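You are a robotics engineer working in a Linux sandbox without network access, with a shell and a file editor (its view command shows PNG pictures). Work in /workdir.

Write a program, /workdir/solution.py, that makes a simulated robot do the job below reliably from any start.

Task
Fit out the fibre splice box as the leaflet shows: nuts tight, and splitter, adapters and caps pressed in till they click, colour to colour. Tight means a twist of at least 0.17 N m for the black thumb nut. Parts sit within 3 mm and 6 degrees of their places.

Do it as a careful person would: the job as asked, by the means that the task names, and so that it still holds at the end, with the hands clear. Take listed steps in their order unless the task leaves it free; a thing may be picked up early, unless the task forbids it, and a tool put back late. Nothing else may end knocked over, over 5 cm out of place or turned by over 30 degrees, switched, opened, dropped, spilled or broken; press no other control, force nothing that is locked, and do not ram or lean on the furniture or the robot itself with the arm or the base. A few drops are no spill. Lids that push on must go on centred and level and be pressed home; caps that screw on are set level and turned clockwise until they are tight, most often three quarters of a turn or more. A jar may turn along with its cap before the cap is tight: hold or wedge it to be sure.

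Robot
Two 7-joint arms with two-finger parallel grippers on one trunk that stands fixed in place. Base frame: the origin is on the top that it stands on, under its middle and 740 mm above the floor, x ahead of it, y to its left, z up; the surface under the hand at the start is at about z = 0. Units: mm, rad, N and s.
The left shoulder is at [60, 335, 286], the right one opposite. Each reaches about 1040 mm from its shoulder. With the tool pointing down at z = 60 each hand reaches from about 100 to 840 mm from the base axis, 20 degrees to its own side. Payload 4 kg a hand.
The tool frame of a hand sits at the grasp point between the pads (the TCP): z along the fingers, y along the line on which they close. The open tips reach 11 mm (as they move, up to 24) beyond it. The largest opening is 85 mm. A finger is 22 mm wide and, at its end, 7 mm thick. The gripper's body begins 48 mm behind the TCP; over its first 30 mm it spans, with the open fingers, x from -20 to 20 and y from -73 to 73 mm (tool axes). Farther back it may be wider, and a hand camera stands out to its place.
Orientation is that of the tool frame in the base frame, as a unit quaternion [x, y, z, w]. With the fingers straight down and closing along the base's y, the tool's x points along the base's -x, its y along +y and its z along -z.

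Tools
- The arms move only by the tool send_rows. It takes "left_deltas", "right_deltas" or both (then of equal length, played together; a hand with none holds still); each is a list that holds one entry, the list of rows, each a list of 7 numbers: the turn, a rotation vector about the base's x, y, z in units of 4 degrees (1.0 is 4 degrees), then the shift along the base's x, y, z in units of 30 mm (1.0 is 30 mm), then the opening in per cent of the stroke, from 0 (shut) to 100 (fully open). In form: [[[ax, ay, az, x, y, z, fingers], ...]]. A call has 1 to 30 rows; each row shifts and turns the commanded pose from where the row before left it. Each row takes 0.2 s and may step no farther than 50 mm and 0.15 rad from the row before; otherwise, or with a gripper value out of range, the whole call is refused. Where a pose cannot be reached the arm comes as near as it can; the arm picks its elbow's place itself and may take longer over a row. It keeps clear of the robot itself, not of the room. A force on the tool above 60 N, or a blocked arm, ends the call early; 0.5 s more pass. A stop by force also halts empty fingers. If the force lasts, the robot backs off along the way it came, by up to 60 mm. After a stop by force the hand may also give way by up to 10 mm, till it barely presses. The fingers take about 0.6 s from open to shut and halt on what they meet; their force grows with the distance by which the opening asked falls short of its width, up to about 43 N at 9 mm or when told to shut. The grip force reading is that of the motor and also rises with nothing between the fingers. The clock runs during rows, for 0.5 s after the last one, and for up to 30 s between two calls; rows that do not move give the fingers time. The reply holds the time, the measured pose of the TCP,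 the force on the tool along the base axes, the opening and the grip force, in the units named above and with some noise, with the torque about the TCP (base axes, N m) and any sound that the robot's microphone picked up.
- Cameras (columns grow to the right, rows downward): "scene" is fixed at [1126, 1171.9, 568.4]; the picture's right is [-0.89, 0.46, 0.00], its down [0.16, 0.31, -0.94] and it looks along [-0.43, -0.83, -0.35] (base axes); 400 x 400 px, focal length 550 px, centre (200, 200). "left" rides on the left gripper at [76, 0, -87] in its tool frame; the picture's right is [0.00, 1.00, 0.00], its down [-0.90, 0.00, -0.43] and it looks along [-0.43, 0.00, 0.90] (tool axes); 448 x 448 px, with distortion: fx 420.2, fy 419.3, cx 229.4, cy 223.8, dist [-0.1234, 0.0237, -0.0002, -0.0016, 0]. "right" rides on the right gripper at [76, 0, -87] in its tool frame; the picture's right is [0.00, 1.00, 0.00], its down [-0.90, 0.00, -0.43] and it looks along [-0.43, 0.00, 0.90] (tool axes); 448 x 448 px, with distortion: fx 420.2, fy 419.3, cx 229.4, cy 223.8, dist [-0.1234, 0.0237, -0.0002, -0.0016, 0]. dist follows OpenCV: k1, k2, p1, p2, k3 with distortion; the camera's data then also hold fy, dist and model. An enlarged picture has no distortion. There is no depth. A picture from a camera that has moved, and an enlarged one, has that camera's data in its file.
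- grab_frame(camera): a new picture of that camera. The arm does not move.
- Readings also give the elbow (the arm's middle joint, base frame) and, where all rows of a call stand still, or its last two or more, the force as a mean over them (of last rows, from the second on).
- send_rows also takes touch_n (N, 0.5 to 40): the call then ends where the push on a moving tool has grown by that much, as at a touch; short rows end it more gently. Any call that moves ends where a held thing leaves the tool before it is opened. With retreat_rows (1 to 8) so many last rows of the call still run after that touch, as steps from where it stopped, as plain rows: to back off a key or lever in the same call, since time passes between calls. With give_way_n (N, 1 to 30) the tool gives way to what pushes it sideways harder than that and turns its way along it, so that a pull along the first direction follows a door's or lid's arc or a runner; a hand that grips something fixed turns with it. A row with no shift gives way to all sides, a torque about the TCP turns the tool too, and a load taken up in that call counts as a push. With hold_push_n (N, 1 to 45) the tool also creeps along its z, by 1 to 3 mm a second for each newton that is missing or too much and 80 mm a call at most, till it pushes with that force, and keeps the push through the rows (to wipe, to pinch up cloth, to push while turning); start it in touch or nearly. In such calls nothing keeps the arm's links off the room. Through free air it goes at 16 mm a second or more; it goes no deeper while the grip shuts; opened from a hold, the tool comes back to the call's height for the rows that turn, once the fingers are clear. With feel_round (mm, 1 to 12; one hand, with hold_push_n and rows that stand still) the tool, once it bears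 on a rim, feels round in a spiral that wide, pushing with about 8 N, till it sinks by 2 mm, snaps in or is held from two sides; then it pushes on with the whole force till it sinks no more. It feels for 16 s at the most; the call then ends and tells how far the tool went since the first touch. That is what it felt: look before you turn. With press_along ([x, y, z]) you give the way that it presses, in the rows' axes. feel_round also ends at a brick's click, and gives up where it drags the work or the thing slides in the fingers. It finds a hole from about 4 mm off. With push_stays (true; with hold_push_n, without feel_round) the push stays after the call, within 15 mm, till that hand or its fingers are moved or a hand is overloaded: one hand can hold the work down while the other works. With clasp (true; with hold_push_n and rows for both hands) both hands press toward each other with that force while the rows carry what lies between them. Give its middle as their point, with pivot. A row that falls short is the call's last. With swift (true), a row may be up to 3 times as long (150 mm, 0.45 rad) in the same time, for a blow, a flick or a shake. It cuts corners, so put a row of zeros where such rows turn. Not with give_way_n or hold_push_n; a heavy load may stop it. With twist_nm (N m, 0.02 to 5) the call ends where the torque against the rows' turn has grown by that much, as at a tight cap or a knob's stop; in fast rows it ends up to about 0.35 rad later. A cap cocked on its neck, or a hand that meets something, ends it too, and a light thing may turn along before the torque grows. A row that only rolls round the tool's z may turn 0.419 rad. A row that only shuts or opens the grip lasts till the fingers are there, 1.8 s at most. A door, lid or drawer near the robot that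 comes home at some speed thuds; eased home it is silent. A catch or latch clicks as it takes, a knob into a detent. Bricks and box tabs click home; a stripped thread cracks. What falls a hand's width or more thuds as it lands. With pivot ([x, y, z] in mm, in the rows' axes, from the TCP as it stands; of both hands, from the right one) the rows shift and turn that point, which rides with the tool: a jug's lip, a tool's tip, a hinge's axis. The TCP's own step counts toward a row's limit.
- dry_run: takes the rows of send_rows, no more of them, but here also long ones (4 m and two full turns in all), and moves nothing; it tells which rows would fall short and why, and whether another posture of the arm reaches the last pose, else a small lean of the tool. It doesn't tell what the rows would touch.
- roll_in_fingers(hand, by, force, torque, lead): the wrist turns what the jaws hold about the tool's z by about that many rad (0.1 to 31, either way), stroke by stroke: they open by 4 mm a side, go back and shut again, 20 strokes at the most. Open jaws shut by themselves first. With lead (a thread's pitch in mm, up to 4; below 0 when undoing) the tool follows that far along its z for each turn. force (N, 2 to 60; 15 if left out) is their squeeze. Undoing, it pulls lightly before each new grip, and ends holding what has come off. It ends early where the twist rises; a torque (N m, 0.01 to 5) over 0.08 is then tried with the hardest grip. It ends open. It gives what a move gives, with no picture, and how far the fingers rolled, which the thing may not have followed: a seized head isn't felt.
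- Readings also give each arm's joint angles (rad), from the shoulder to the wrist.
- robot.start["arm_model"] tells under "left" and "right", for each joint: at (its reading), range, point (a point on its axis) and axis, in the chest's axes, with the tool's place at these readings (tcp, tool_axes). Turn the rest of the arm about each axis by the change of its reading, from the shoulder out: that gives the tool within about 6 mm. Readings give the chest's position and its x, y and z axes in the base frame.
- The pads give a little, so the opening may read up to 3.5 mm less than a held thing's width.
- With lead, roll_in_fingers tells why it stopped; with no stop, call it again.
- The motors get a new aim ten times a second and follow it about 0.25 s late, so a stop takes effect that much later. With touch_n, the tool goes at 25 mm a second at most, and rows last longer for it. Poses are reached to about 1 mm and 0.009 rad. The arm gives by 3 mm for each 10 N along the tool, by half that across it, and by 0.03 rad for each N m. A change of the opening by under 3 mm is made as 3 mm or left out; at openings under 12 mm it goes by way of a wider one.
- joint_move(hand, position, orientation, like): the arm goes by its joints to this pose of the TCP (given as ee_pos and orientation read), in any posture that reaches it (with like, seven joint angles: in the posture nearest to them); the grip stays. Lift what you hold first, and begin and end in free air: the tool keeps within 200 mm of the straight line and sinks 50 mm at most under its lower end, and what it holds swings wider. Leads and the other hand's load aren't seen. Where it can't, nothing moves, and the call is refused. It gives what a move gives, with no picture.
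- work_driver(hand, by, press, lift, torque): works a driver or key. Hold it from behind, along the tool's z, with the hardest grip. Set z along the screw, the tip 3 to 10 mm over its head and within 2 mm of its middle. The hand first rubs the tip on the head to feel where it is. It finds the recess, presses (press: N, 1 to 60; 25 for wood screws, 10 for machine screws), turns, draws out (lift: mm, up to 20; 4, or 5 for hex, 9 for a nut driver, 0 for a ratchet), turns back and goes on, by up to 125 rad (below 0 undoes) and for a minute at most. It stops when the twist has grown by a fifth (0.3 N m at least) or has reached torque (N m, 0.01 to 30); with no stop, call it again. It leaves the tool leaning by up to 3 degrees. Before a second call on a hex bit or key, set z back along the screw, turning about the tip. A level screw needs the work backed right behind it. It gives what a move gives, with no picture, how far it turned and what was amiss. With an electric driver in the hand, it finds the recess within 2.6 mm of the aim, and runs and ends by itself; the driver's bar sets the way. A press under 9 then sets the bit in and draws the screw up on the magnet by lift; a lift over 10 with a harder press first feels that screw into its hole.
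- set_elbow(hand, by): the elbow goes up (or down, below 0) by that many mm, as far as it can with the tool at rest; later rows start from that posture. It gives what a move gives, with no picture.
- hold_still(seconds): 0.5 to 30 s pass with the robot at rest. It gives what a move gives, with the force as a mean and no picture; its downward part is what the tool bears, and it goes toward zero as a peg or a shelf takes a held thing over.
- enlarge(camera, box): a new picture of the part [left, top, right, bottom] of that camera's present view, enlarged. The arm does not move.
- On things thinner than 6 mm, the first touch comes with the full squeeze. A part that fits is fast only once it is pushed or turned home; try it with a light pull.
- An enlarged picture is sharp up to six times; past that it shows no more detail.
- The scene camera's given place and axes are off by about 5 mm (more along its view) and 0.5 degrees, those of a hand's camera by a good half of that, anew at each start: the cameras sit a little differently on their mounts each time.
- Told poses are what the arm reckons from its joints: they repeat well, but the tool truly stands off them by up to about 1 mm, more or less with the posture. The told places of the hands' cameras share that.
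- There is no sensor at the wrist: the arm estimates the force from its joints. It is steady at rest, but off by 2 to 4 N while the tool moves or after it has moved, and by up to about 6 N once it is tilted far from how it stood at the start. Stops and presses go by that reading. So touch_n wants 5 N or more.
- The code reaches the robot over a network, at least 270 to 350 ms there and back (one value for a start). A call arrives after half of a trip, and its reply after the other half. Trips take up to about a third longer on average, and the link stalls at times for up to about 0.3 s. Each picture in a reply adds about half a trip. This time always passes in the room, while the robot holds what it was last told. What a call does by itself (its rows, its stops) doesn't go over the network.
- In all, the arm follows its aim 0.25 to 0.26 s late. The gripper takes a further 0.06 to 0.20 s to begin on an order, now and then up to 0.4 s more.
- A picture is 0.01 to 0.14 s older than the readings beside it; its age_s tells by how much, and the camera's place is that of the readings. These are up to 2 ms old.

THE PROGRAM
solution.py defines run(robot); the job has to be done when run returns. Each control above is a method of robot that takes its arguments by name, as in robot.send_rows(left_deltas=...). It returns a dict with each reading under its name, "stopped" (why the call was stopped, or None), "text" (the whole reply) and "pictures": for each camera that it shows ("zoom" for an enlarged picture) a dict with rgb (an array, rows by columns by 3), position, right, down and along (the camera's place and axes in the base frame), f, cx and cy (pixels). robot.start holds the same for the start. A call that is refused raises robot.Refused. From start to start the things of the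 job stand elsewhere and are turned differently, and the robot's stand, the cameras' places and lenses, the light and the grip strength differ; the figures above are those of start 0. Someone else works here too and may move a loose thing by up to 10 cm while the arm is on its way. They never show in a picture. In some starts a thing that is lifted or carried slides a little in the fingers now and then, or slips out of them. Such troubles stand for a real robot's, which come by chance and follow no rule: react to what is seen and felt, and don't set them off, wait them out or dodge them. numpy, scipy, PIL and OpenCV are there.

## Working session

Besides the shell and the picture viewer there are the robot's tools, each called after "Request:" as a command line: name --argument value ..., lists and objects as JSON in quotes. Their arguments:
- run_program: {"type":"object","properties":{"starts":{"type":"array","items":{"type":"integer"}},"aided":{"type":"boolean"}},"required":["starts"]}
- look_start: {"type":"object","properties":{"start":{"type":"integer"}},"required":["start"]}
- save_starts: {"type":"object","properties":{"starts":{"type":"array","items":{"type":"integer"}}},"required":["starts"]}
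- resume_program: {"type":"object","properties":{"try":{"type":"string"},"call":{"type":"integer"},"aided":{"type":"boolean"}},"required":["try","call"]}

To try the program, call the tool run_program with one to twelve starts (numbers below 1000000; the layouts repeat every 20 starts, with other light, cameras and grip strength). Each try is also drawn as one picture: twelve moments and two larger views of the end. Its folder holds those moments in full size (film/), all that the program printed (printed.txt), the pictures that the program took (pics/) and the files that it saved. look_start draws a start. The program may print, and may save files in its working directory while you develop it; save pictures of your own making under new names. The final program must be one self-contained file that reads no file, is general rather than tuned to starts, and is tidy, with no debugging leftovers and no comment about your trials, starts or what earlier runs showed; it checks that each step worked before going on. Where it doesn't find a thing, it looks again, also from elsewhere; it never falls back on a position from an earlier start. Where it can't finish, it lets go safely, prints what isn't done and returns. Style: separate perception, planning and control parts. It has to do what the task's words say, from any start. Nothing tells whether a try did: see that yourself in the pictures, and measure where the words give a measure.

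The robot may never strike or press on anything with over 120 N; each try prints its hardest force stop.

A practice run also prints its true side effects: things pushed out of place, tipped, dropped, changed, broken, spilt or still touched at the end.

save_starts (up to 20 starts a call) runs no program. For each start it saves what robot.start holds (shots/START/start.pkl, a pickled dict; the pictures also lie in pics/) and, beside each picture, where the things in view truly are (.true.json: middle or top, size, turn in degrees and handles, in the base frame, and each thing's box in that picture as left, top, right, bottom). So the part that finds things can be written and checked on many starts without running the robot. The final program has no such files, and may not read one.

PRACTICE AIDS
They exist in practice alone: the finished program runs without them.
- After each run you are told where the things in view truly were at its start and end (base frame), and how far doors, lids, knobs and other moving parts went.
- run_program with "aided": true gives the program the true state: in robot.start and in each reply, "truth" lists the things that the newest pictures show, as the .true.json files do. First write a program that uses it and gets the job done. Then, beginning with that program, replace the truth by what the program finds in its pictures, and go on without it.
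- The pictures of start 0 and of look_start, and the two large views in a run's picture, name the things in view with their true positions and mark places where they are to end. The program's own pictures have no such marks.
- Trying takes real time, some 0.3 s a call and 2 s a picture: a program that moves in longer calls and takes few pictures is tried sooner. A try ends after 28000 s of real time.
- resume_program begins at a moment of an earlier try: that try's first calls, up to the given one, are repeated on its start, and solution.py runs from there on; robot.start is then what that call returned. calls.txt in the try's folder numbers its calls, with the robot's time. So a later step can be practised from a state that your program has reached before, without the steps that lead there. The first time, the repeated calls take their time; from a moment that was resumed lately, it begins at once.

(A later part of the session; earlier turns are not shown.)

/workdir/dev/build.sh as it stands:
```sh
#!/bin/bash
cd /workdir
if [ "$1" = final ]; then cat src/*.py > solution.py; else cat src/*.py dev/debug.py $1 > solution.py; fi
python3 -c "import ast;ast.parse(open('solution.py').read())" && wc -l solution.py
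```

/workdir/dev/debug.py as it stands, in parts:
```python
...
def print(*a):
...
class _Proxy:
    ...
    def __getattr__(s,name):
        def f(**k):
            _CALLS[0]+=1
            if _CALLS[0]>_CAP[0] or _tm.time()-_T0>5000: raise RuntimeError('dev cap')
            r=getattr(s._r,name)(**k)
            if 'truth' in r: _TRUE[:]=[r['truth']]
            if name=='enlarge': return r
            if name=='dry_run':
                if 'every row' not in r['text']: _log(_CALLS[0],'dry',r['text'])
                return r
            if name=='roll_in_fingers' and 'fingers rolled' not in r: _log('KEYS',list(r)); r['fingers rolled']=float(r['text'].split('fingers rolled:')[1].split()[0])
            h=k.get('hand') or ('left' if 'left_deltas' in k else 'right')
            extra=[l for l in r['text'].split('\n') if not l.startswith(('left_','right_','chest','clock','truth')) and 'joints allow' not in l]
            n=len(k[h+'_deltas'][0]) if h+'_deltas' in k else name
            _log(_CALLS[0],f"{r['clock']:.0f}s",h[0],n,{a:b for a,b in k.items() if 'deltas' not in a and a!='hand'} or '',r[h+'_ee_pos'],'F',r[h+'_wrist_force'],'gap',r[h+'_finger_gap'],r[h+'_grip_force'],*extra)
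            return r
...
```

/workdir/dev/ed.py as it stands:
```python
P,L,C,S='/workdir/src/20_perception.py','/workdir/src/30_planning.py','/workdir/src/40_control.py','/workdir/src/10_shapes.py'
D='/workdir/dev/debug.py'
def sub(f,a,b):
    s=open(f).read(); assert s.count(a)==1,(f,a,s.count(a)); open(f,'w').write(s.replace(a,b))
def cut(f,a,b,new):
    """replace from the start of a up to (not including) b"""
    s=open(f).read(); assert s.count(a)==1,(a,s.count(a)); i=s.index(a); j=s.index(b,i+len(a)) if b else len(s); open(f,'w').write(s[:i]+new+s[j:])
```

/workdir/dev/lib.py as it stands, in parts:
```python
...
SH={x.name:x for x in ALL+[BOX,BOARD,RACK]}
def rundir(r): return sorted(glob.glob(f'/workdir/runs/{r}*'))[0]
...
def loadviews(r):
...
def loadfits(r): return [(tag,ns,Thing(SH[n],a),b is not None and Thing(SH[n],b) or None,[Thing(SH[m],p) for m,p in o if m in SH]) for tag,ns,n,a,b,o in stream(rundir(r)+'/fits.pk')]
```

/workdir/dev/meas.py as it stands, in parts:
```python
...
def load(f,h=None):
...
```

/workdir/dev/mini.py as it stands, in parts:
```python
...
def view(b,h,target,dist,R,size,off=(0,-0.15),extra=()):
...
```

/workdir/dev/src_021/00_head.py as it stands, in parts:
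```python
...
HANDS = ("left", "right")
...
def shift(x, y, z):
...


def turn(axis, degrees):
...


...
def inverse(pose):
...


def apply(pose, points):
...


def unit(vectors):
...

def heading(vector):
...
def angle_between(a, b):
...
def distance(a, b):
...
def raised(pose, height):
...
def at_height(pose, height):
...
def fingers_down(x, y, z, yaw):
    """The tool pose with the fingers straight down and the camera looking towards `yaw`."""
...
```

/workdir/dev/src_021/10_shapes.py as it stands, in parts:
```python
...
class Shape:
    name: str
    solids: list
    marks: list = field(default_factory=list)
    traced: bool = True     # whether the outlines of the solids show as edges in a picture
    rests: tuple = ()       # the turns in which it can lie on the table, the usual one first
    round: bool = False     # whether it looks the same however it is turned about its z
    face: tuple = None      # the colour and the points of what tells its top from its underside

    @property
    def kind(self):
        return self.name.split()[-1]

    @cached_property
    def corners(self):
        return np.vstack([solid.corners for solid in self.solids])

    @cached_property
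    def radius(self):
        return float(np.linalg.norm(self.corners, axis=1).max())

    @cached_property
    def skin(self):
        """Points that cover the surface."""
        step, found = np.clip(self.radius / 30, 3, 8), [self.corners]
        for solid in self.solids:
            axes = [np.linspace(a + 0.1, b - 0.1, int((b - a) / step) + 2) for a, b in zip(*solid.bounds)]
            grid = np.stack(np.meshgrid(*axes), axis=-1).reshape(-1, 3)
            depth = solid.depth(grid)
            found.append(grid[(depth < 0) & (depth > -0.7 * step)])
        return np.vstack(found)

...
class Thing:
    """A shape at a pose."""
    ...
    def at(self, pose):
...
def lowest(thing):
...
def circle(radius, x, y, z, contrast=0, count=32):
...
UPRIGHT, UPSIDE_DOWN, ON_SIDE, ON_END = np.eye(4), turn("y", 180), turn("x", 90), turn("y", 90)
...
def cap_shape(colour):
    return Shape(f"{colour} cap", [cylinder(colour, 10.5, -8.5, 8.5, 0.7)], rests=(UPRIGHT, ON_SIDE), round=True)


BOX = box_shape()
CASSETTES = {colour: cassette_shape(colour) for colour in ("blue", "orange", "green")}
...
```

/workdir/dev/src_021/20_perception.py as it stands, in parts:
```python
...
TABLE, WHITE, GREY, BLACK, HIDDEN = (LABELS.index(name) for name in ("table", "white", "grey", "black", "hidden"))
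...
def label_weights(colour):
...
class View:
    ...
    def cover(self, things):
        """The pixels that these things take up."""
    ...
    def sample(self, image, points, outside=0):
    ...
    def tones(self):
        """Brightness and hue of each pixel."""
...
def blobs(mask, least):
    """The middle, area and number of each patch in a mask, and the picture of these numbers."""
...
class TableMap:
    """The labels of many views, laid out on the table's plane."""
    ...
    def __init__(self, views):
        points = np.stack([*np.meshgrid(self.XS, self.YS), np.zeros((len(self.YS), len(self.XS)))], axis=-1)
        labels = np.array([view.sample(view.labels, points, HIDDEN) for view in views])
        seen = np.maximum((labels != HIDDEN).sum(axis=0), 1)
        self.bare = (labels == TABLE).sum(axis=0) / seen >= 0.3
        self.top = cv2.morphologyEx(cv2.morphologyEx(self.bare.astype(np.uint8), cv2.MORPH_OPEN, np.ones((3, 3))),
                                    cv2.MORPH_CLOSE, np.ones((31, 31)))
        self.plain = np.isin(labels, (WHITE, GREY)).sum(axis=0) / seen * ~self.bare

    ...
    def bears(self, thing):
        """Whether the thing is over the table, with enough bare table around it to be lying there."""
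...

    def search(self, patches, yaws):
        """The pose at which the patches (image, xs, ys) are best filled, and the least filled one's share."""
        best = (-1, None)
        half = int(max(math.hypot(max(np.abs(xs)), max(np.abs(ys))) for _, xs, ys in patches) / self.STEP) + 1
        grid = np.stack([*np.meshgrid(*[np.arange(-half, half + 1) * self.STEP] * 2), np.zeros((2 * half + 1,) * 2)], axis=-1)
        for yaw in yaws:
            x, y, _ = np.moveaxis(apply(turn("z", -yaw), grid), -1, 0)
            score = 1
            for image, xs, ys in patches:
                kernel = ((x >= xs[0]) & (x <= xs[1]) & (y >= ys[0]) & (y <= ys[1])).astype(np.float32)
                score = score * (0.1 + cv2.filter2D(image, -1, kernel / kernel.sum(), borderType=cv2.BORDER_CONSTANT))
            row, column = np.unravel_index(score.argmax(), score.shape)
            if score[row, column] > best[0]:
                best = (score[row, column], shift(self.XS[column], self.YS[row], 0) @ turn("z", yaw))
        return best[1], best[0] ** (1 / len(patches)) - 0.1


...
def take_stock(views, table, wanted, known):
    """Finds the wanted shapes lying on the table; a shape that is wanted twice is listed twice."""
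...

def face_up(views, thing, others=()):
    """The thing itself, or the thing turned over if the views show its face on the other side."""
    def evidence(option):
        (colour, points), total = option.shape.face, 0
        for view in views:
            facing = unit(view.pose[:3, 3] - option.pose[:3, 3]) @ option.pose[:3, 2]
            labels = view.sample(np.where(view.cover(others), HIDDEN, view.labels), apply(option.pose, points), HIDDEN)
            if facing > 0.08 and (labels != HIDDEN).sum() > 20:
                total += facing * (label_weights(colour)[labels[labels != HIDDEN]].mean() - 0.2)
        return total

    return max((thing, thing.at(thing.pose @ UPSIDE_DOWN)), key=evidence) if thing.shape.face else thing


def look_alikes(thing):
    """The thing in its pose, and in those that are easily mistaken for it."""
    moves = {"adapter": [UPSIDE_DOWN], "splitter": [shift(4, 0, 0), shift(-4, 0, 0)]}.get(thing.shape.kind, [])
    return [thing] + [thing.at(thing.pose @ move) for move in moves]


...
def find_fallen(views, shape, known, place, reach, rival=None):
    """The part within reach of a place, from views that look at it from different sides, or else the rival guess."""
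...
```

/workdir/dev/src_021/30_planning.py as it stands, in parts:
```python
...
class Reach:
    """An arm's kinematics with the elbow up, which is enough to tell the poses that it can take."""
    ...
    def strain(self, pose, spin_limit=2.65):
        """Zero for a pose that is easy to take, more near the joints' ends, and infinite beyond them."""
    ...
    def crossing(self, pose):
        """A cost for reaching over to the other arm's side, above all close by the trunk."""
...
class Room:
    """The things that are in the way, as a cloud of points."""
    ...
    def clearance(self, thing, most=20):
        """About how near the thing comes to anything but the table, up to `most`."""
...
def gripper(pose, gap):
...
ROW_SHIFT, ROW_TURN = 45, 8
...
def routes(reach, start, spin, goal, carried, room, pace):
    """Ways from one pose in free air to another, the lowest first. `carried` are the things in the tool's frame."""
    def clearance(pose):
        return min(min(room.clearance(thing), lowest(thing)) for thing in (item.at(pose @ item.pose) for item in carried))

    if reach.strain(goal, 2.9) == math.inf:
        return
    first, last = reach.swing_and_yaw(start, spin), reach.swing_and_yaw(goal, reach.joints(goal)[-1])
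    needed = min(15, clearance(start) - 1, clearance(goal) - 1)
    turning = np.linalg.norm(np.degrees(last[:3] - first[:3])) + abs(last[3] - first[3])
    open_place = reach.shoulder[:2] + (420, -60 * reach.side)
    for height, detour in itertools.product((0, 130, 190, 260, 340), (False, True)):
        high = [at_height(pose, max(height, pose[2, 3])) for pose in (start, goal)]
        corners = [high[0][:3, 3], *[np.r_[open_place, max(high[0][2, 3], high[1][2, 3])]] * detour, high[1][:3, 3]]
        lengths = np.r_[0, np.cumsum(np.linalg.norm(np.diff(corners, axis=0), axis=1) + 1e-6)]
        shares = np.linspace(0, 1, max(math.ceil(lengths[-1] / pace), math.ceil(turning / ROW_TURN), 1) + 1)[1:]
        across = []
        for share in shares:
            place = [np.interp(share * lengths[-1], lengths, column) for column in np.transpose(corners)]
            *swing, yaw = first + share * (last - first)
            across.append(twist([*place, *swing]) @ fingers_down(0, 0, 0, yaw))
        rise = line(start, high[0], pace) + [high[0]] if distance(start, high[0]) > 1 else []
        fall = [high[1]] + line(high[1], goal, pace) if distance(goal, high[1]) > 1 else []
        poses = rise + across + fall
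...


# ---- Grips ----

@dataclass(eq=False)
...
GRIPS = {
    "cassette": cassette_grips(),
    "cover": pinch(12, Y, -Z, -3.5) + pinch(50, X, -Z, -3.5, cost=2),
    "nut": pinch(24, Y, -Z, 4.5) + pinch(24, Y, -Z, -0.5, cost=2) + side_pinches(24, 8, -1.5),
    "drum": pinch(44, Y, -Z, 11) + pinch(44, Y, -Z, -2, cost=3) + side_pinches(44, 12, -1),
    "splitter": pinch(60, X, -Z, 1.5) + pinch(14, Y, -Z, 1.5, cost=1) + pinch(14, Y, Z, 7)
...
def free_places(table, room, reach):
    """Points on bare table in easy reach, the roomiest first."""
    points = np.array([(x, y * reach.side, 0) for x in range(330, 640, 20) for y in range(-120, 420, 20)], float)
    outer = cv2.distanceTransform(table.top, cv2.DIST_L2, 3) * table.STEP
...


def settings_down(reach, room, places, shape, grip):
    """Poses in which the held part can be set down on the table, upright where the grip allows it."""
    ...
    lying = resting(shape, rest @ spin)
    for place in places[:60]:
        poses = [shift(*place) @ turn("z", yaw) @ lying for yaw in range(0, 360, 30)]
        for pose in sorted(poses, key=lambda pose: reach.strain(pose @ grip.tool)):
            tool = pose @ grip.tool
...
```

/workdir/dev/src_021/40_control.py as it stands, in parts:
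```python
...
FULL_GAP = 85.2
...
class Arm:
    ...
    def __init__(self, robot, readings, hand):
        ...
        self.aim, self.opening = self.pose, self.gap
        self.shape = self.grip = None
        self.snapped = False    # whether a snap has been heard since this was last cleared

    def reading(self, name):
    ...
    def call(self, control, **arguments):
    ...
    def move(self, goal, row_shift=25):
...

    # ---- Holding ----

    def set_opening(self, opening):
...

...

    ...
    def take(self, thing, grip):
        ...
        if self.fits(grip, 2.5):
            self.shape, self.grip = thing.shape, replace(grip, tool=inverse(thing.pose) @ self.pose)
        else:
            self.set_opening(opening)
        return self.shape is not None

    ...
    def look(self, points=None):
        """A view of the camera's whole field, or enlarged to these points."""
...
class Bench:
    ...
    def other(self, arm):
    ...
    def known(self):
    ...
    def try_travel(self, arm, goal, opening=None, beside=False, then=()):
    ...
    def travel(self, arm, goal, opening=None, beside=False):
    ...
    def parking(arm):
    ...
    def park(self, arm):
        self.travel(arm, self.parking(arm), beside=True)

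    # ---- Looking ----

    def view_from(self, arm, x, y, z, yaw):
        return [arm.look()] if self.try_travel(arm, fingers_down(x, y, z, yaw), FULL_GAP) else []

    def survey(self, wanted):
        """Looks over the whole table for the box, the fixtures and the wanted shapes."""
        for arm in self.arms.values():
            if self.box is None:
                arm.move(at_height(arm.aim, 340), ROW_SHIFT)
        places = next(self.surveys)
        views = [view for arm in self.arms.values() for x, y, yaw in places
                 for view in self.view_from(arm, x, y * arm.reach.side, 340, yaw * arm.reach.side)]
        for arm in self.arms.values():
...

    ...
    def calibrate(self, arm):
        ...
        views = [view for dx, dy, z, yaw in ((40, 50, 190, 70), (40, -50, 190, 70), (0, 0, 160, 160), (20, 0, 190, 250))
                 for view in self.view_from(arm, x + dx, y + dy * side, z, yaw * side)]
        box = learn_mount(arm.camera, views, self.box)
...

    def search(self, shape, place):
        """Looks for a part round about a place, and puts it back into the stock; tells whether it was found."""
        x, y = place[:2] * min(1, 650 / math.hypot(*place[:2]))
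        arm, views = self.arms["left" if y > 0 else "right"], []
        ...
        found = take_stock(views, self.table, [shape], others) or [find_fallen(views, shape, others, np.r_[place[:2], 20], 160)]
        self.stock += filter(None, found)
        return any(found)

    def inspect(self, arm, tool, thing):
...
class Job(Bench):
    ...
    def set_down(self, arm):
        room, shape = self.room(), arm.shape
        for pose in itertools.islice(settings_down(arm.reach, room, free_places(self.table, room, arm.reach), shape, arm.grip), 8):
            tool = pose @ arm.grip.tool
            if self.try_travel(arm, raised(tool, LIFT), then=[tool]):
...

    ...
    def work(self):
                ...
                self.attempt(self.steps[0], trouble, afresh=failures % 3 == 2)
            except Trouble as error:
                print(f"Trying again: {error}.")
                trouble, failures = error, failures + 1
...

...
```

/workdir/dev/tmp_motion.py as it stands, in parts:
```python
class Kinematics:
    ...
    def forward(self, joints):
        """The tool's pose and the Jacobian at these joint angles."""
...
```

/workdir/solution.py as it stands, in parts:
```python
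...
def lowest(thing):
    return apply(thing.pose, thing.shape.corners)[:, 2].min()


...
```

```bash
cd /workdir/dev && python3 - <<'EOF'
from lib import *
for s in list(range(20))+[82]:
    st=pickle.load(open(f'../shots/{s}/start.pkl','rb'))
    print(s,*[(np.round(st[h+'_ee_pos']),np.array(st[h+'_joint angles'])) for h in HANDS])
m=st['arm_model']
for h in HANDS:
    for k in m[h]: print(h,k,np.array(m[h][k]).round(2).tolist())
EOF
grep -c "joint 1 at its end" ../runs/02[01]*/log.txt ../runs/019*/log.txt | grep -v ":0"; grep -ho "(row [0-9]*: [a-z0-9' ]*" ../runs/02[01]*/log.txt | sed 's/(row [0-9]*: //' | sort | uniq -c
```

```text
0 (array([418., 191., 328.]), array([-0.05,  0.22, -0.53,  1.58,  0.11,  1.38,  2.66])) (array([ 495., -225.,  273.]), array([-0.42,  0.59, -1.11,  1.5 ,  0.53,  1.38,  2.42]))
1 (array([490., 236., 261.]), array([-0.52,  0.68, -1.29,  1.55,  0.66,  1.41,  2.32])) (array([ 430., -165.,  287.]), array([-0.15,  0.35, -0.78,  1.61,  0.25,  1.29,  2.47]))
2 (array([447., 108., 301.]), array([ 0.17,  0.39, -0.52,  1.45,  0.2 ,  1.36,  2.44])) (array([ 476., -265.,  273.]), array([-0.64,  0.68, -1.4 ,  1.59,  0.68,  1.45,  2.34]))
3 (array([419., 188., 287.]), array([-0.02,  0.25, -0.49,  1.67,  0.12,  1.25,  2.64])) (array([ 444., -116.,  250.]), array([ 0.14,  0.42, -0.54,  1.58,  0.22,  1.2 ,  2.43]))
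4 (array([382., 256., 303.]), array([-0.87,  0.56, -1.68,  1.77,  0.56,  1.46,  2.24])) (array([ 443., -122.,  302.]), array([ 0.08,  0.38, -0.61,  1.48,  0.22,  1.35,  2.44]))
5 (array([507., 382., 344.]), array([ 0.56,  0.47,  1.11,  1.36, -0.42,  1.56, -2.63])) (array([ 440., -135.,  282.]), array([ 0.01,  0.38, -0.67,  1.55,  0.24,  1.29,  2.44]))
6 (array([393., 239., 341.]), array([-0.77,  0.59, -1.72,  1.64,  0.59,  1.6 ,  2.18])) (array([537., -85., 271.]), array([ 0.28,  0.6 , -0.36,  1.18,  0.21,  1.39,  2.52]))
7 (array([432., 157., 271.]), array([-0.05,  0.35, -0.66,  1.63,  0.23,  1.24,  2.48])) (array([ 457., -294.,  342.]), array([-0.76,  0.55, -1.43,  1.48,  0.55,  1.57,  2.5 ]))
8 (array([476., 262., 330.]), array([-0.5 ,  0.43, -1.01,  1.45,  0.36,  1.46,  2.63])) (array([ 490., -235.,  261.]), array([-0.43,  0.56, -1.04,  1.55,  0.49,  1.32,  2.47]))
9 (array([448., 309., 344.]), array([-0.84,  0.56, -1.5 ,  1.51,  0.56,  1.58,  2.5 ])) (array([375., -34., 328.]), array([ 0.71,  0.29, -0.06,  1.44,  0.02,  1.41,  2.37]))
10 (array([462., 286., 309.]), array([-0.67,  0.47, -1.19,  1.55,  0.44,  1.42,  2.6 ])) (array([452., -82., 287.]), array([ 0.22,  0.44, -0.52,  1.42,  0.22,  1.34,  2.39]))
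11 (array([432., 154., 270.]), array([-0.05,  0.36, -0.68,  1.63,  0.24,  1.24,  2.47])) (array([ 457., -295.,  336.]), array([-0.76,  0.53, -1.39,  1.5 ,  0.52,  1.54,  2.53]))
12 (array([420., 189., 324.]), array([-0.42,  0.36, -1.11,  1.57,  0.33,  1.41,  2.43])) (array([ 434., -152.,  278.]), array([-0.05,  0.36, -0.69,  1.6 ,  0.24,  1.26,  2.47]))
13 (array([367., 276., 349.]), array([ 2.07, -0.59,  1.2 ,  1.75,  0.55,  1.63,  2.23])) (array([370., -70., 346.]), array([ 0.15,  0.3 , -0.75,  1.46,  0.21,  1.46,  2.24]))
14 (array([536., 364., 258.]), array([ 0.56,  0.6 ,  1.08,  1.48, -0.53,  1.38, -2.6 ])) (array([450., -91., 290.]), array([ 0.2 ,  0.43, -0.53,  1.44,  0.21,  1.34,  2.4 ]))
15 (array([437., 323., 316.]), array([-0.9 ,  0.68, -1.65,  1.61,  0.68,  1.58,  2.39])) (array([453., -78., 321.]), array([ 0.33,  0.41, -0.37,  1.33,  0.14,  1.43,  2.45]))
16 (array([433., 155., 278.]), array([-0.04,  0.35, -0.65,  1.61,  0.22,  1.26,  2.49])) (array([ 483., -250.,  322.]), array([-0.5 ,  0.5 , -1.12,  1.44,  0.45,  1.48,  2.53]))
17 (array([507., 296., 287.]), array([-0.61,  0.61, -1.18,  1.46,  0.56,  1.44,  2.56])) (array([ 444., -118.,  330.]), array([ 0.16,  0.35, -0.5 ,  1.4 ,  0.17,  1.44,  2.49]))
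18 (array([368.,  76., 336.]), array([ 0.49,  0.23, -0.25,  1.51,  0.06,  1.41,  2.4 ])) (array([ 507., -299.,  286.]), array([-0.58,  0.57, -1.09,  1.47,  0.51,  1.41,  2.62]))
19 (array([435., 149., 319.]), array([-0.01,  0.33, -0.64,  1.5 ,  0.2 ,  1.38,  2.5 ])) (array([ 472., -271.,  281.]), array([-0.67,  0.66, -1.41,  1.58,  0.66,  1.46,  2.36]))
82 (array([433., 153., 294.]), array([-0.04,  0.34, -0.66,  1.57,  0.21,  1.31,  2.49])) (array([ 378., -263.,  334.]), array([ 2.11, -0.54,  1.31,  1.76,  0.52,  1.54,  2.28]))
left at [-0.04, 0.34, -0.66, 1.57, 0.21, 1.31, 2.49]
left range [[-3.05, 3.05], [-2.2, 2.2], [-3.05, 3.05], [0.03, 2.53], [-3.05, 3.05], [-2.04, 2.04], [-3.05, 3.05]]
left point [[60.0, 330.0, -128.3], [59.8, 335.4, 0.0], [129.6, 344.5, 198.4], [196.2, 342.1, 398.0], [352.8, 214.8, 345.4], [434.0, 152.7, 318.0], [433.7, 152.6, 150.5]]
left axis [[0.0, 0.0, -1.0], [-0.04, 1.0, 0.0], [0.33, 0.01, 0.94], [0.55, 0.81, -0.2], [0.77, -0.59, -0.26], [0.61, 0.8, -0.0], [-0.0, 0.0, -1.0]]
../runs/021_start82/log.txt:47
     47 joint 1 at its end 
     31 the arm would meet the other arm
      3 the arm would meet the robot's bodyTraceback (most recent call last):
  File "<stdin>", line 7, in <module>
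numpy._core._exceptions._UFuncOutputCastingError: Cannot cast ufunc 'multiply' output from dtype('float64') to dtype('bool') with casting rule 'same_kind'
```

```bash
cd /workdir/dev
python3 - <<'EOF'
from ed import *
# table top
sub(P,"""        self.top = cv2.morphologyEx(cv2.morphologyEx(self.bare.astype(np.uint8), cv2.MORPH_OPEN, np.ones((3, 3))),
                                    cv2.MORPH_CLOSE, np.ones((31, 31)))
""","""        patches, numbers = blobs(cv2.morphologyEx(self.bare.astype(np.uint8), cv2.MORPH_OPEN, np.ones((3, 3))), 1)
        largest = numbers == max(patches, key=lambda patch: patch[1])[2]
        self.top = cv2.morphologyEx(largest.astype(np.uint8), cv2.MORPH_CLOSE, np.ones((31, 31)))
""")
# cap's hollow
sub(S,"""    face: tuple = None      # the colour and the points of what tells its top from its underside
""","""    face: tuple = None      # the colour and the points of what tells its top from its underside
    hollow: float = 0       # the radius of a hole in its underside that does not reach its top
""")
sub(S,"rests=(UPRIGHT, ON_SIDE), round=True)\n\n\nBOX","rests=(UPRIGHT, ON_SIDE), round=True, hollow=7.4)\n\n\nBOX")
cut(P,"def face_up(","def look_alikes(",'''def top_evidence(view, thing, others):
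    """Above zero if the side that is taken for the thing's top looks like it, and below zero if it does not."""
    shape, top = thing.shape, thing.shape.corners[:, 2].max()
    facing = unit(view.pose[:3, 3] - apply(thing.pose, (0, 0, top))) @ thing.pose[:3, 2]
    labels = np.where(view.cover(others), HIDDEN, view.labels)
    if shape.hollow:
        brightness = np.where(labels == HIDDEN, np.nan, view.tones[0])
        rim, inside = (view.sample(brightness, apply(thing.pose, circle(shape.hollow + k, 0, 0, top).points), np.nan) for k in (1.4, -1.8))
        scores = (0.15 + inside - rim)[~np.isnan(inside - rim)]
    else:
        colour, points = shape.face
        labels = view.sample(labels, apply(thing.pose, points), HIDDEN)
        scores = label_weights(colour)[labels[labels != HIDDEN]] - 0.2
    return facing * scores.mean() if facing > 0.08 and len(scores) > 15 else 0


def face_up(views, thing, others=()):
    """The thing itself, or the thing turned over if the views show its top on the other side."""
    if not (thing.shape.face or thing.shape.hollow):
        return thing
    return max((thing, thing.at(thing.pose @ UPSIDE_DOWN)), key=lambda option: sum(top_evidence(view, option, others) for view in views))


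''')
# viewpoints
sub(L,"""    if reach.strain(goal, 2.9) == math.inf:
        return
""","""    if reach.strain(goal, 2.9) == math.inf or clearance(goal) < 0:
        return
""")
sub(L,"""# ---- Grips ----
""",'''def viewpoints(reach, place):
    """Tool poses from which the camera shows what is around a place on the table, the best first."""
    poses = [shift(*place[:2], 0) @ turn("z", yaw) @ fingers_down(-back, 0, height, 0)
             for yaw, back, height in itertools.product(range(0, 360, 20), (30, 110, 190), (240, 310))]
    costs = [reach.strain(pose) + max(0, reach.crossing(pose)) + distance(pose, shift(*place)) / 60 for pose in poses]
    return [poses[k] for k in np.argsort(costs) if costs[k] < math.inf]


# ---- Grips ----
''')
cut(C,"    def view_from(","    def survey(",'''    def view_from(self, arm, pose):
        return [arm.look()] if self.try_travel(arm, pose, FULL_GAP) else []

''')
sub(C,"self.view_from(arm, x, y * arm.reach.side, 340, yaw * arm.reach.side)","self.view_from(arm, fingers_down(x, y * arm.reach.side, 340, yaw * arm.reach.side))")
sub(C,"self.view_from(arm, x + dx, y + dy * side, z, yaw * side)","self.view_from(arm, fingers_down(x + dx, y + dy * side, z, yaw * side))")
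cut(C,"        x, y = place[:2] * min(1, 650","        self.stock += filter",'''        arm, views, tried = self.arms["left" if place[1] > 0 else "right"], [], []
        for pose in viewpoints(arm.reach, place):
            if len(views) < 3 and len(tried) < 8 and all(angle_between(pose[:3, 0], view.gripper.pose[:3, 0]) > 55 for view in views) \\
                    and all(distance(pose, other) > 30 or angle_between(pose[:3, 0], other[:3, 0]) > 30 for other in tried):
                views += self.view_from(arm, pose)
                tried.append(pose)
        others = self.known() + self.stock
        found = take_stock(views, self.table, [shape], others)
        if not found and len(views) > 1:
            found = [find_fallen(views, shape, others, np.r_[place[:2], 20], 160)]
''')
# posture
sub(C,"""    # ---- Holding ----
""",'''    @property
    def flipped(self):
        """Whether the shoulder is bent backward, in which posture it soon comes to its end."""
        return self.reading("joint angles")[1] < 0

    def unflip(self):
        """Takes the same pose with the shoulder bent forward. The hand swings about on the way."""
        angles = self.reading("joint angles")
        angles[:3] = angles[0] - math.copysign(math.pi, angles[0]), -angles[1], angles[2] - math.copysign(math.pi, angles[2])
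        self.call("joint_move", hand=self.hand, position=self.reading("ee_pos").tolist(),
                  orientation=self.reading("orientation").tolist(), like=angles.tolist())
        self.aim = self.pose

    # ---- Holding ----
''')
sub(C,"""        self.travel(arm, self.parking(arm), beside=True)
""","""        self.travel(arm, self.parking(arm), beside=True)
        if arm.flipped and not arm.shape:
            arm.move(raised(arm.aim, 80))
            arm.unflip()
            self.travel(arm, self.parking(arm), beside=True)
""")
sub(C,"""        for arm in self.arms.values():
            if self.box is None:
                arm.move(at_height(arm.aim, 340), ROW_SHIFT)
""","""        for arm in self.arms.values() if self.box is None else ():
            arm.move(at_height(arm.aim, 340), ROW_SHIFT)
        for arm in self.arms.values():
            if arm.flipped:
                self.park(arm)
""")
sub(D,"'gap',r[h+'_finger_gap'],r[h+'_grip_force'],*extra)","'gap',r[h+'_finger_gap'],r[h+'_grip_force'],*extra,*(['Q',r[h+'_joint angles']] if r[h+'_joint angles'][1]<0.1 or name=='joint_move' else []))")
EOF
cat > t15.py <<'EOF'
from lib import *
import re
# table top covers all parts? set-down places for the blue cassette? cap evidence
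for r in sys.argv[1:]:
    V=loadviews(r); ns=eval([l for l in open(rundir(r)+'/log.txt') if l.startswith('   stock')][0].split('stock')[1].split(']')[0]+']'); sv=[V[n] for n in ns]
    tm=TableMap(sv); f=min(glob.glob(rundir(r)+'/stock*.pk'),key=lambda f:int(re.findall(r'stock(\d+)',f)[0]))
    st=[Thing(SH[n],p) for n,p in pickle.load(open(f,'rb'))]; start=pickle.load(open('../shots/8/start.pkl','rb'))
    out=[t.shape.name for t in st if t.shape.rests and not tm.bears(t)]
    room=Room([t for t in st if t.shape is not CASSETTES['blue']]); n=[]
    for h in HANDS:
        R=Reach(start,h); g=GRIPS['cassette'][0]; p=list(itertools.islice(settings_down(R,room,free_places(tm,room,R),CASSETTES['blue'],g),8)); n.append((len(p),p and p[0][:2,3].round().tolist()))
    ev=[]
    for tag,ns,a,b,o in loadfits(r):
        if b and b.shape.hollow and tag in('rec','held','hand_over'): ev+=[round(float(top_evidence(V[k],b,[])),2) for k in ns]
    print(r,len(st),out,n,ev,flush=True)
EOF
python3 t15.py 021_start99 021_start82 021_start62 021_start79 021_start61 021_start63 021_start65 021_start66 021_start67 021_start71 > /tmp/a.txt & python3 t15.py 021_start76 021_start77 020_start40 020_start44 020_start49 020_start50 020_start53 020_start54 020_start58 019_start28 019_start32 019_start35 > /tmp/b.txt; wait; cat /tmp/a.txt /tmp/b.txt
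```

```text
021_start99 21 [] [(8, [510.0, 240.0]), (0, [])] [0.14, 0.14, 0.08, 0.17, 0.13, 0.14, 0.13, 0.15, 0.14, 0.13, 0.18, -0.67, -0.66, -0.65, -0.86, -0.82, -0.71, -0.53, -0.26, -0.88, -0.86, -0.66, -0.55, -0.28, -0.85, -0.88, -0.67, -0.54, -0.34, -0.88, -0.92, -0.66, -0.54, -0.36, -0.87, -0.85, -0.68, -0.56, -0.36]
021_start82 20 [] [(8, [510.0, 280.0]), (0, [])] []
021_start62 21 [] [(8, [510.0, 280.0]), (0, [])] []
021_start79 21 [] [(8, [490.0, 220.0]), (0, [])] []
021_start61 21 [] [(8, [570.0, 340.0]), (8, [530.0, -260.0])] [0.14, 0.17, 0.17, 0.13, 0.14, 0.15, 0.1, 0.13, 0.14, 0.16, 0.18, 0.14, 0.12, 0.12, 0.15]
021_start63 21 [] [(8, [370.0, 380.0]), (8, [590.0, -380.0])] [0.12, 0.12, 0.16, 0.14, 0.14, 0.14, 0.16, 0.18, 0.14, 0.13, 0.11, 0.18, 0.13, 0.13, 0.15, 0.16]
021_start65 21 [] [(8, [570.0, 400.0]), (8, [530.0, -180.0])] []
021_start66 21 [] [(0, []), (8, [570.0, -200.0])] [0.14, 0.15, 0.13, 0.11, 0.13, 0.14, 0.15, 0.14, 0.13, 0.14, 0.12, 0.15, 0.13, 0.13, 0.14, 0.19]
021_start67 21 [] [(8, [510.0, 380.0]), (8, [550.0, -400.0])] [0.13, 0.13, 0.12, 0.19, 0.13, 0.14, 0.14, 0.18, 0.13, 0.12, 0.13, 0.17, 0.12, 0.15, 0.12, 0.13]
021_start71 21 [] [(8, [370.0, 280.0]), (8, [610.0, -400.0])] [0.13, 0.14, 0.16, 0.16, 0.14, 0.14, 0.14, 0.11, 0.14, 0.13, 0.13, 0.13, 0.2, 0.2, 0.14, 0.13, 0.1, 0.19]
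021_start76 21 [] [(8, [350.0, 380.0]), (8, [530.0, -340.0])] [0.13, 0.13, 0.18, 0.16, 0.13, 0.13, 0.12, 0.15, 0.13, 0.14, 0.16, 0.19, 0.14, 0.14, 0.15, 0.19]
021_start77 21 [] [(8, [470.0, 320.0]), (8, [550.0, -260.0])] [0.13, 0.14, 0.11, 0.13, 0.13, 0.14, 0.12, 0.2, 0.14, 0.13, 0.15, 0.2, 0.13, 0.14, 0.17, 0.18]
020_start40 21 [] [(8, [350.0, 280.0]), (8, [490.0, -260.0])] [0.14, 0.14, 0.14, 0.14, 0.14, 0.14, 0.15, 0.19, 0.14, 0.13, 0.13, 0.21, 0.14, 0.13, 0.13, 0.19]
020_start44 21 ['yellow adapter'] [(8, [350.0, 280.0]), (8, [530.0, -260.0])] [0.14, 0.13, 0.15, 0.14, 0.14, 0.14, 0.13, 0.2, 0.14, 0.13, 0.12, 0.23, 0.18, 0.1, 0.11, 0.12, 0.18]
020_start49 21 [] [(6, [630.0, -20.0]), (8, [530.0, -360.0])] [0.14, 0.14, 0.14, 0.14, 0.14, 0.14, 0.14, 0.15, 0.14, 0.13, 0.14, 0.16, 0.15, 0.14, 0.15, 0.15]
020_start50 21 [] [(8, [510.0, 340.0]), (4, [550.0, -400.0])] [0.14, 0.14, 0.12, 0.17, 0.14, 0.14, 0.16, 0.19, 0.13, 0.14, 0.11, 0.17, 0.13, 0.14, 0.12, 0.21]
020_start53 21 [] [(6, [350.0, 140.0]), (8, [550.0, -160.0])] [0.12, 0.12, 0.14, 0.14, 0.13, 0.14, 0.13, 0.17, 0.14, 0.13, 0.13, 0.2, 0.14, 0.14, 0.13, 0.17]
020_start54 21 [] [(8, [610.0, 380.0]), (8, [530.0, -280.0])] [0.13, 0.13, 0.13, 0.18, 0.13, 0.12, 0.17, 0.17, 0.12, 0.15, 0.14, 0.13, 0.13, 0.13, 0.13, 0.19]
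020_start58 21 [] [(8, [470.0, 340.0]), (8, [530.0, -320.0])] [0.13, 0.14, 0.13, 0.14, 0.13, 0.14, 0.15, 0.17, 0.14, 0.14, 0.17, 0.21, 0.13, 0.12, 0.13, 0.15]
019_start28 21 [] [(8, [490.0, 360.0]), (8, [550.0, -380.0])] [0.13, 0.13, 0.18, 0.13, 0.13, 0.14, 0.14, 0.13, 0.13, 0.13, 0.14, 0.23, 0.13, 0.16, 0.12, 0.17]Traceback (most recent call last):
  File "/workdir/dev/t15.py", line 5, in <module>
    V=loadviews(r); ns=eval([l for l in open(rundir(r)+'/log.txt') if l.startswith('   stock')][0].split('stock')[1].split(']')[0]+']'); sv=[V[n] for n in ns]
  File "/workdir/dev/lib.py", line 36, in loadviews
    for d in it:
             ^^
  File "/workdir/dev/lib.py", line 30, in stream
    with open(f,'rb') as F:
         ~~~~^^^^^^^^
FileNotFoundError: [Errno 2] No such file or directory: '/workdir/runs/019_start32/views.pk'
```

```bash
cd /workdir/dev && python3 - <<'EOF'
from ed import *
sub(L,"for x in range(330, 640, 20) for y in range(-120, 420, 20)","for x in range(250, 680, 20) for y in range(-200, 460, 20)")
sub(L,"""    for place in places[:60]:
        poses = [shift(*place) @ turn("z", yaw) @ lying for yaw in range(0, 360, 30)]
""","""    for margin, place in itertools.product((18, 6), places):
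        poses = [shift(*place) @ turn("z", yaw) @ lying for yaw in range(0, 360, 15)]
""")
sub(L,"room.clearance(Thing(shape, pose)) >= 18 \\","room.clearance(Thing(shape, pose)) >= margin \\")
EOF
sed -i 's/    print(r,len(st),out,n,ev,flush=True)/    print(r,len(st),out,n,round(time.time()-t0),flush=True)/; s/; n=\[\]$/; n=[]; t0=time.time()/' t15.py; python3 t15.py 021_start99 021_start82 021_start66 021_start79 020_start49; python3 - <<'EOF'
from lib import *
start=pickle.load(open('../shots/8/start.pkl','rb'))
for p in ((339,-368),(331,219),(172,-230),(13,-138),(780,17),(480,0),(435,519)):
    R=Reach(start,'left' if p[1]>0 else 'right'); vs=viewpoints(R,np.r_[p,0]); ch=[]
    for v in vs:
        if len(ch)<3 and all(angle_between(v[:3,0],o[:3,0])>55 for o in ch): ch.append(v)
    print(p,len(vs),[(v[:3,3].round().tolist(),round(heading(-v[:3,0]))) for v in ch])
EOF
```

```text
021_start99 21 [] [(8, [490.0, 220.0]), (8, [510.0, 200.0])] 3
021_start82 20 [] [(8, [510.0, 280.0]), (0, [])] 3
021_start66 21 [] [(8, [510.0, 420.0]), (8, [570.0, -200.0])] 5
021_start79 21 [] [(8, [490.0, 220.0]), (8, [510.0, 200.0])] 1
020_start49 21 [] [(8, [630.0, -20.0]), (8, [530.0, -360.0])] 1
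(339, -368) 33 [([449.0, -368.0, 240.0], 180), ([394.0, -463.0, 240.0], 120), ([394.0, -273.0, 240.0], -120)]
(331, 219) 40 [([434.0, 181.0, 240.0], 160), ([350.0, 111.0, 240.0], 100), ([415.0, 290.0, 240.0], -140)]
(172, -230) 6 [([318.0, -108.0, 240.0], -140)]
(13, -138) 12 [([108.0, 27.0, 240.0], -120), ([-82.0, 27.0, 240.0], -60)]
(780, 17) 5 [([685.0, 182.0, 240.0], -60), ([601.0, -48.0, 240.0], 20)]
(480, 0) 79 [([508.0, -10.0, 240.0], 160), ([485.0, -30.0, 240.0], 100), ([457.0, 19.0, 240.0], -40)]
(435, 519) 86 [([463.0, 509.0, 240.0], 160), ([450.0, 545.0, 240.0], -120), ([412.0, 538.0, 240.0], -40)]
```

```bash
cd /workdir/dev && python3 - <<'EOF'
from ed import *
cut(C,"    def search(self","        others = self.known() + self.stock\n",'''    def look_round(self, place):
        """Up to three views of a place from different sides."""
        views = []
        for arm in sorted(self.arms.values(), key=lambda arm: arm.reach.crossing(shift(*place))):
            tried = []
            for pose in viewpoints(arm.reach, place):
                new = all(angle_between(pose[:3, 0], view.gripper.pose[:3, 0]) > 55 for view in views) \\
                    and all(distance(pose, other) > 70 or angle_between(pose[:3, 0], other[:3, 0]) > 30 for other in tried)
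                if new and len(views) < 3 and len(tried) < 6:
                    views += self.view_from(arm, pose)
                    tried.append(pose)
        return views

    def search(self, shape, place):
        """Looks for a part round about a place, and puts it back into the stock if it is there."""
        views = self.look_round(place)
''')
sub(C,"""        views = self.look_round(place)
        others = self.known() + self.stock
""","""        views, others = self.look_round(place), self.known() + self.stock
""")
sub(C,"""        self.stock += filter(None, found)
        return any(found)
""","""        self.stock += filter(None, found)
""")
sub(C,"""        self.shape = self.grip = None
        self.snapped""","""        self.shape = self.grip = None
        self.taken_from = None  # the pose that the held part had when the fingers shut on it
        self.snapped""")
sub(C,"""            self.shape, self.grip = thing.shape, replace(grip, tool=inverse(thing.pose) @ self.pose)
""","""            self.shape, self.grip = thing.shape, replace(grip, tool=inverse(thing.pose) @ self.pose)
            self.taken_from = thing.pose
""")
sub(C,"""        room, shape = self.room(), arm.shape
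        for pose in itertools.islice(settings_down(arm.reach, room, free_places(self.table, room, arm.reach), shape, arm.grip), 8):
""","""        \"\"\"Sets the held part down on a free piece of the table, or else back where it lay.\"\"\"
        room, shape = self.room(), arm.shape
        poses = list(itertools.islice(settings_down(arm.reach, room, free_places(self.table, room, arm.reach), shape, arm.grip), 8))
        for pose in poses + [arm.taken_from] * (lowest(Thing(shape, arm.taken_from)) < 3):
""")
sub(C,"""            except Trouble as error:
                print(f"Trying again""","""            except (Trouble, ArithmeticError, ValueError, cv2.error) as error:
                print(f"Trying again""")
EOF
sed -i 's/    _log(.##.,\*a)/    _log("##",*a)\n    import sys\n    if sys.exc_info()[1] is not None and not isinstance(sys.exc_info()[1],Trouble): _log(_tb.format_exc()); _bi.print("BUG")/' debug.py; head -12 debug.py; python3 -c "
from lib import *
print(type([1]*(np.float64(1)<3)))"
```

```text
# ---- dev only ----
import pickle as _pk, time as _tm, traceback as _tb, builtins as _bi
_LOG=open('log.txt','w'); _CALLS=[0]; _CAP=[2000]; _T0=_tm.time()
np.set_printoptions(precision=2,suppress=True,linewidth=200)
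def _log(*a): _bi.print(*a,file=_LOG,flush=True)
def print(*a):
    _log("##",*a)
    import sys
    if sys.exc_info()[1] is not None and not isinstance(sys.exc_info()[1],Trouble): _log(_tb.format_exc()); _bi.print("BUG")
    if not str(a[0]).startswith(' '): _bi.print(_CALLS[0],*a)
def _ps(p): return f'({p[0,3]:.1f},{p[1,3]:.1f},{p[2,3]:.1f} y{heading(p[:3,0]):.1f} z{p[:3,2].round(2)})'Traceback (most recent call last):
  File "<string>", line 3, in <module>
    print(type([1]*(np.float64(1)<3)))
               ~~~^^~~~~~~~~~~~~~~~~
TypeError: can't multiply sequence by non-int of type 'numpy.bool'
```

```bash
cd /workdir/dev && python3 - <<'EOF'
from ed import *
sub(S,"    return apply(thing.pose, thing.shape.corners)[:, 2].min()","    return float(apply(thing.pose, thing.shape.corners)[:, 2].min())")
EOF
cd .. && rm -rf dev/src_022 && cp -r src dev/src_022 && dev/build.sh dev/x_drop.py && python3 -m pyflakes solution.py 2>/dev/null | head
```

```text
2061 solution.py
```

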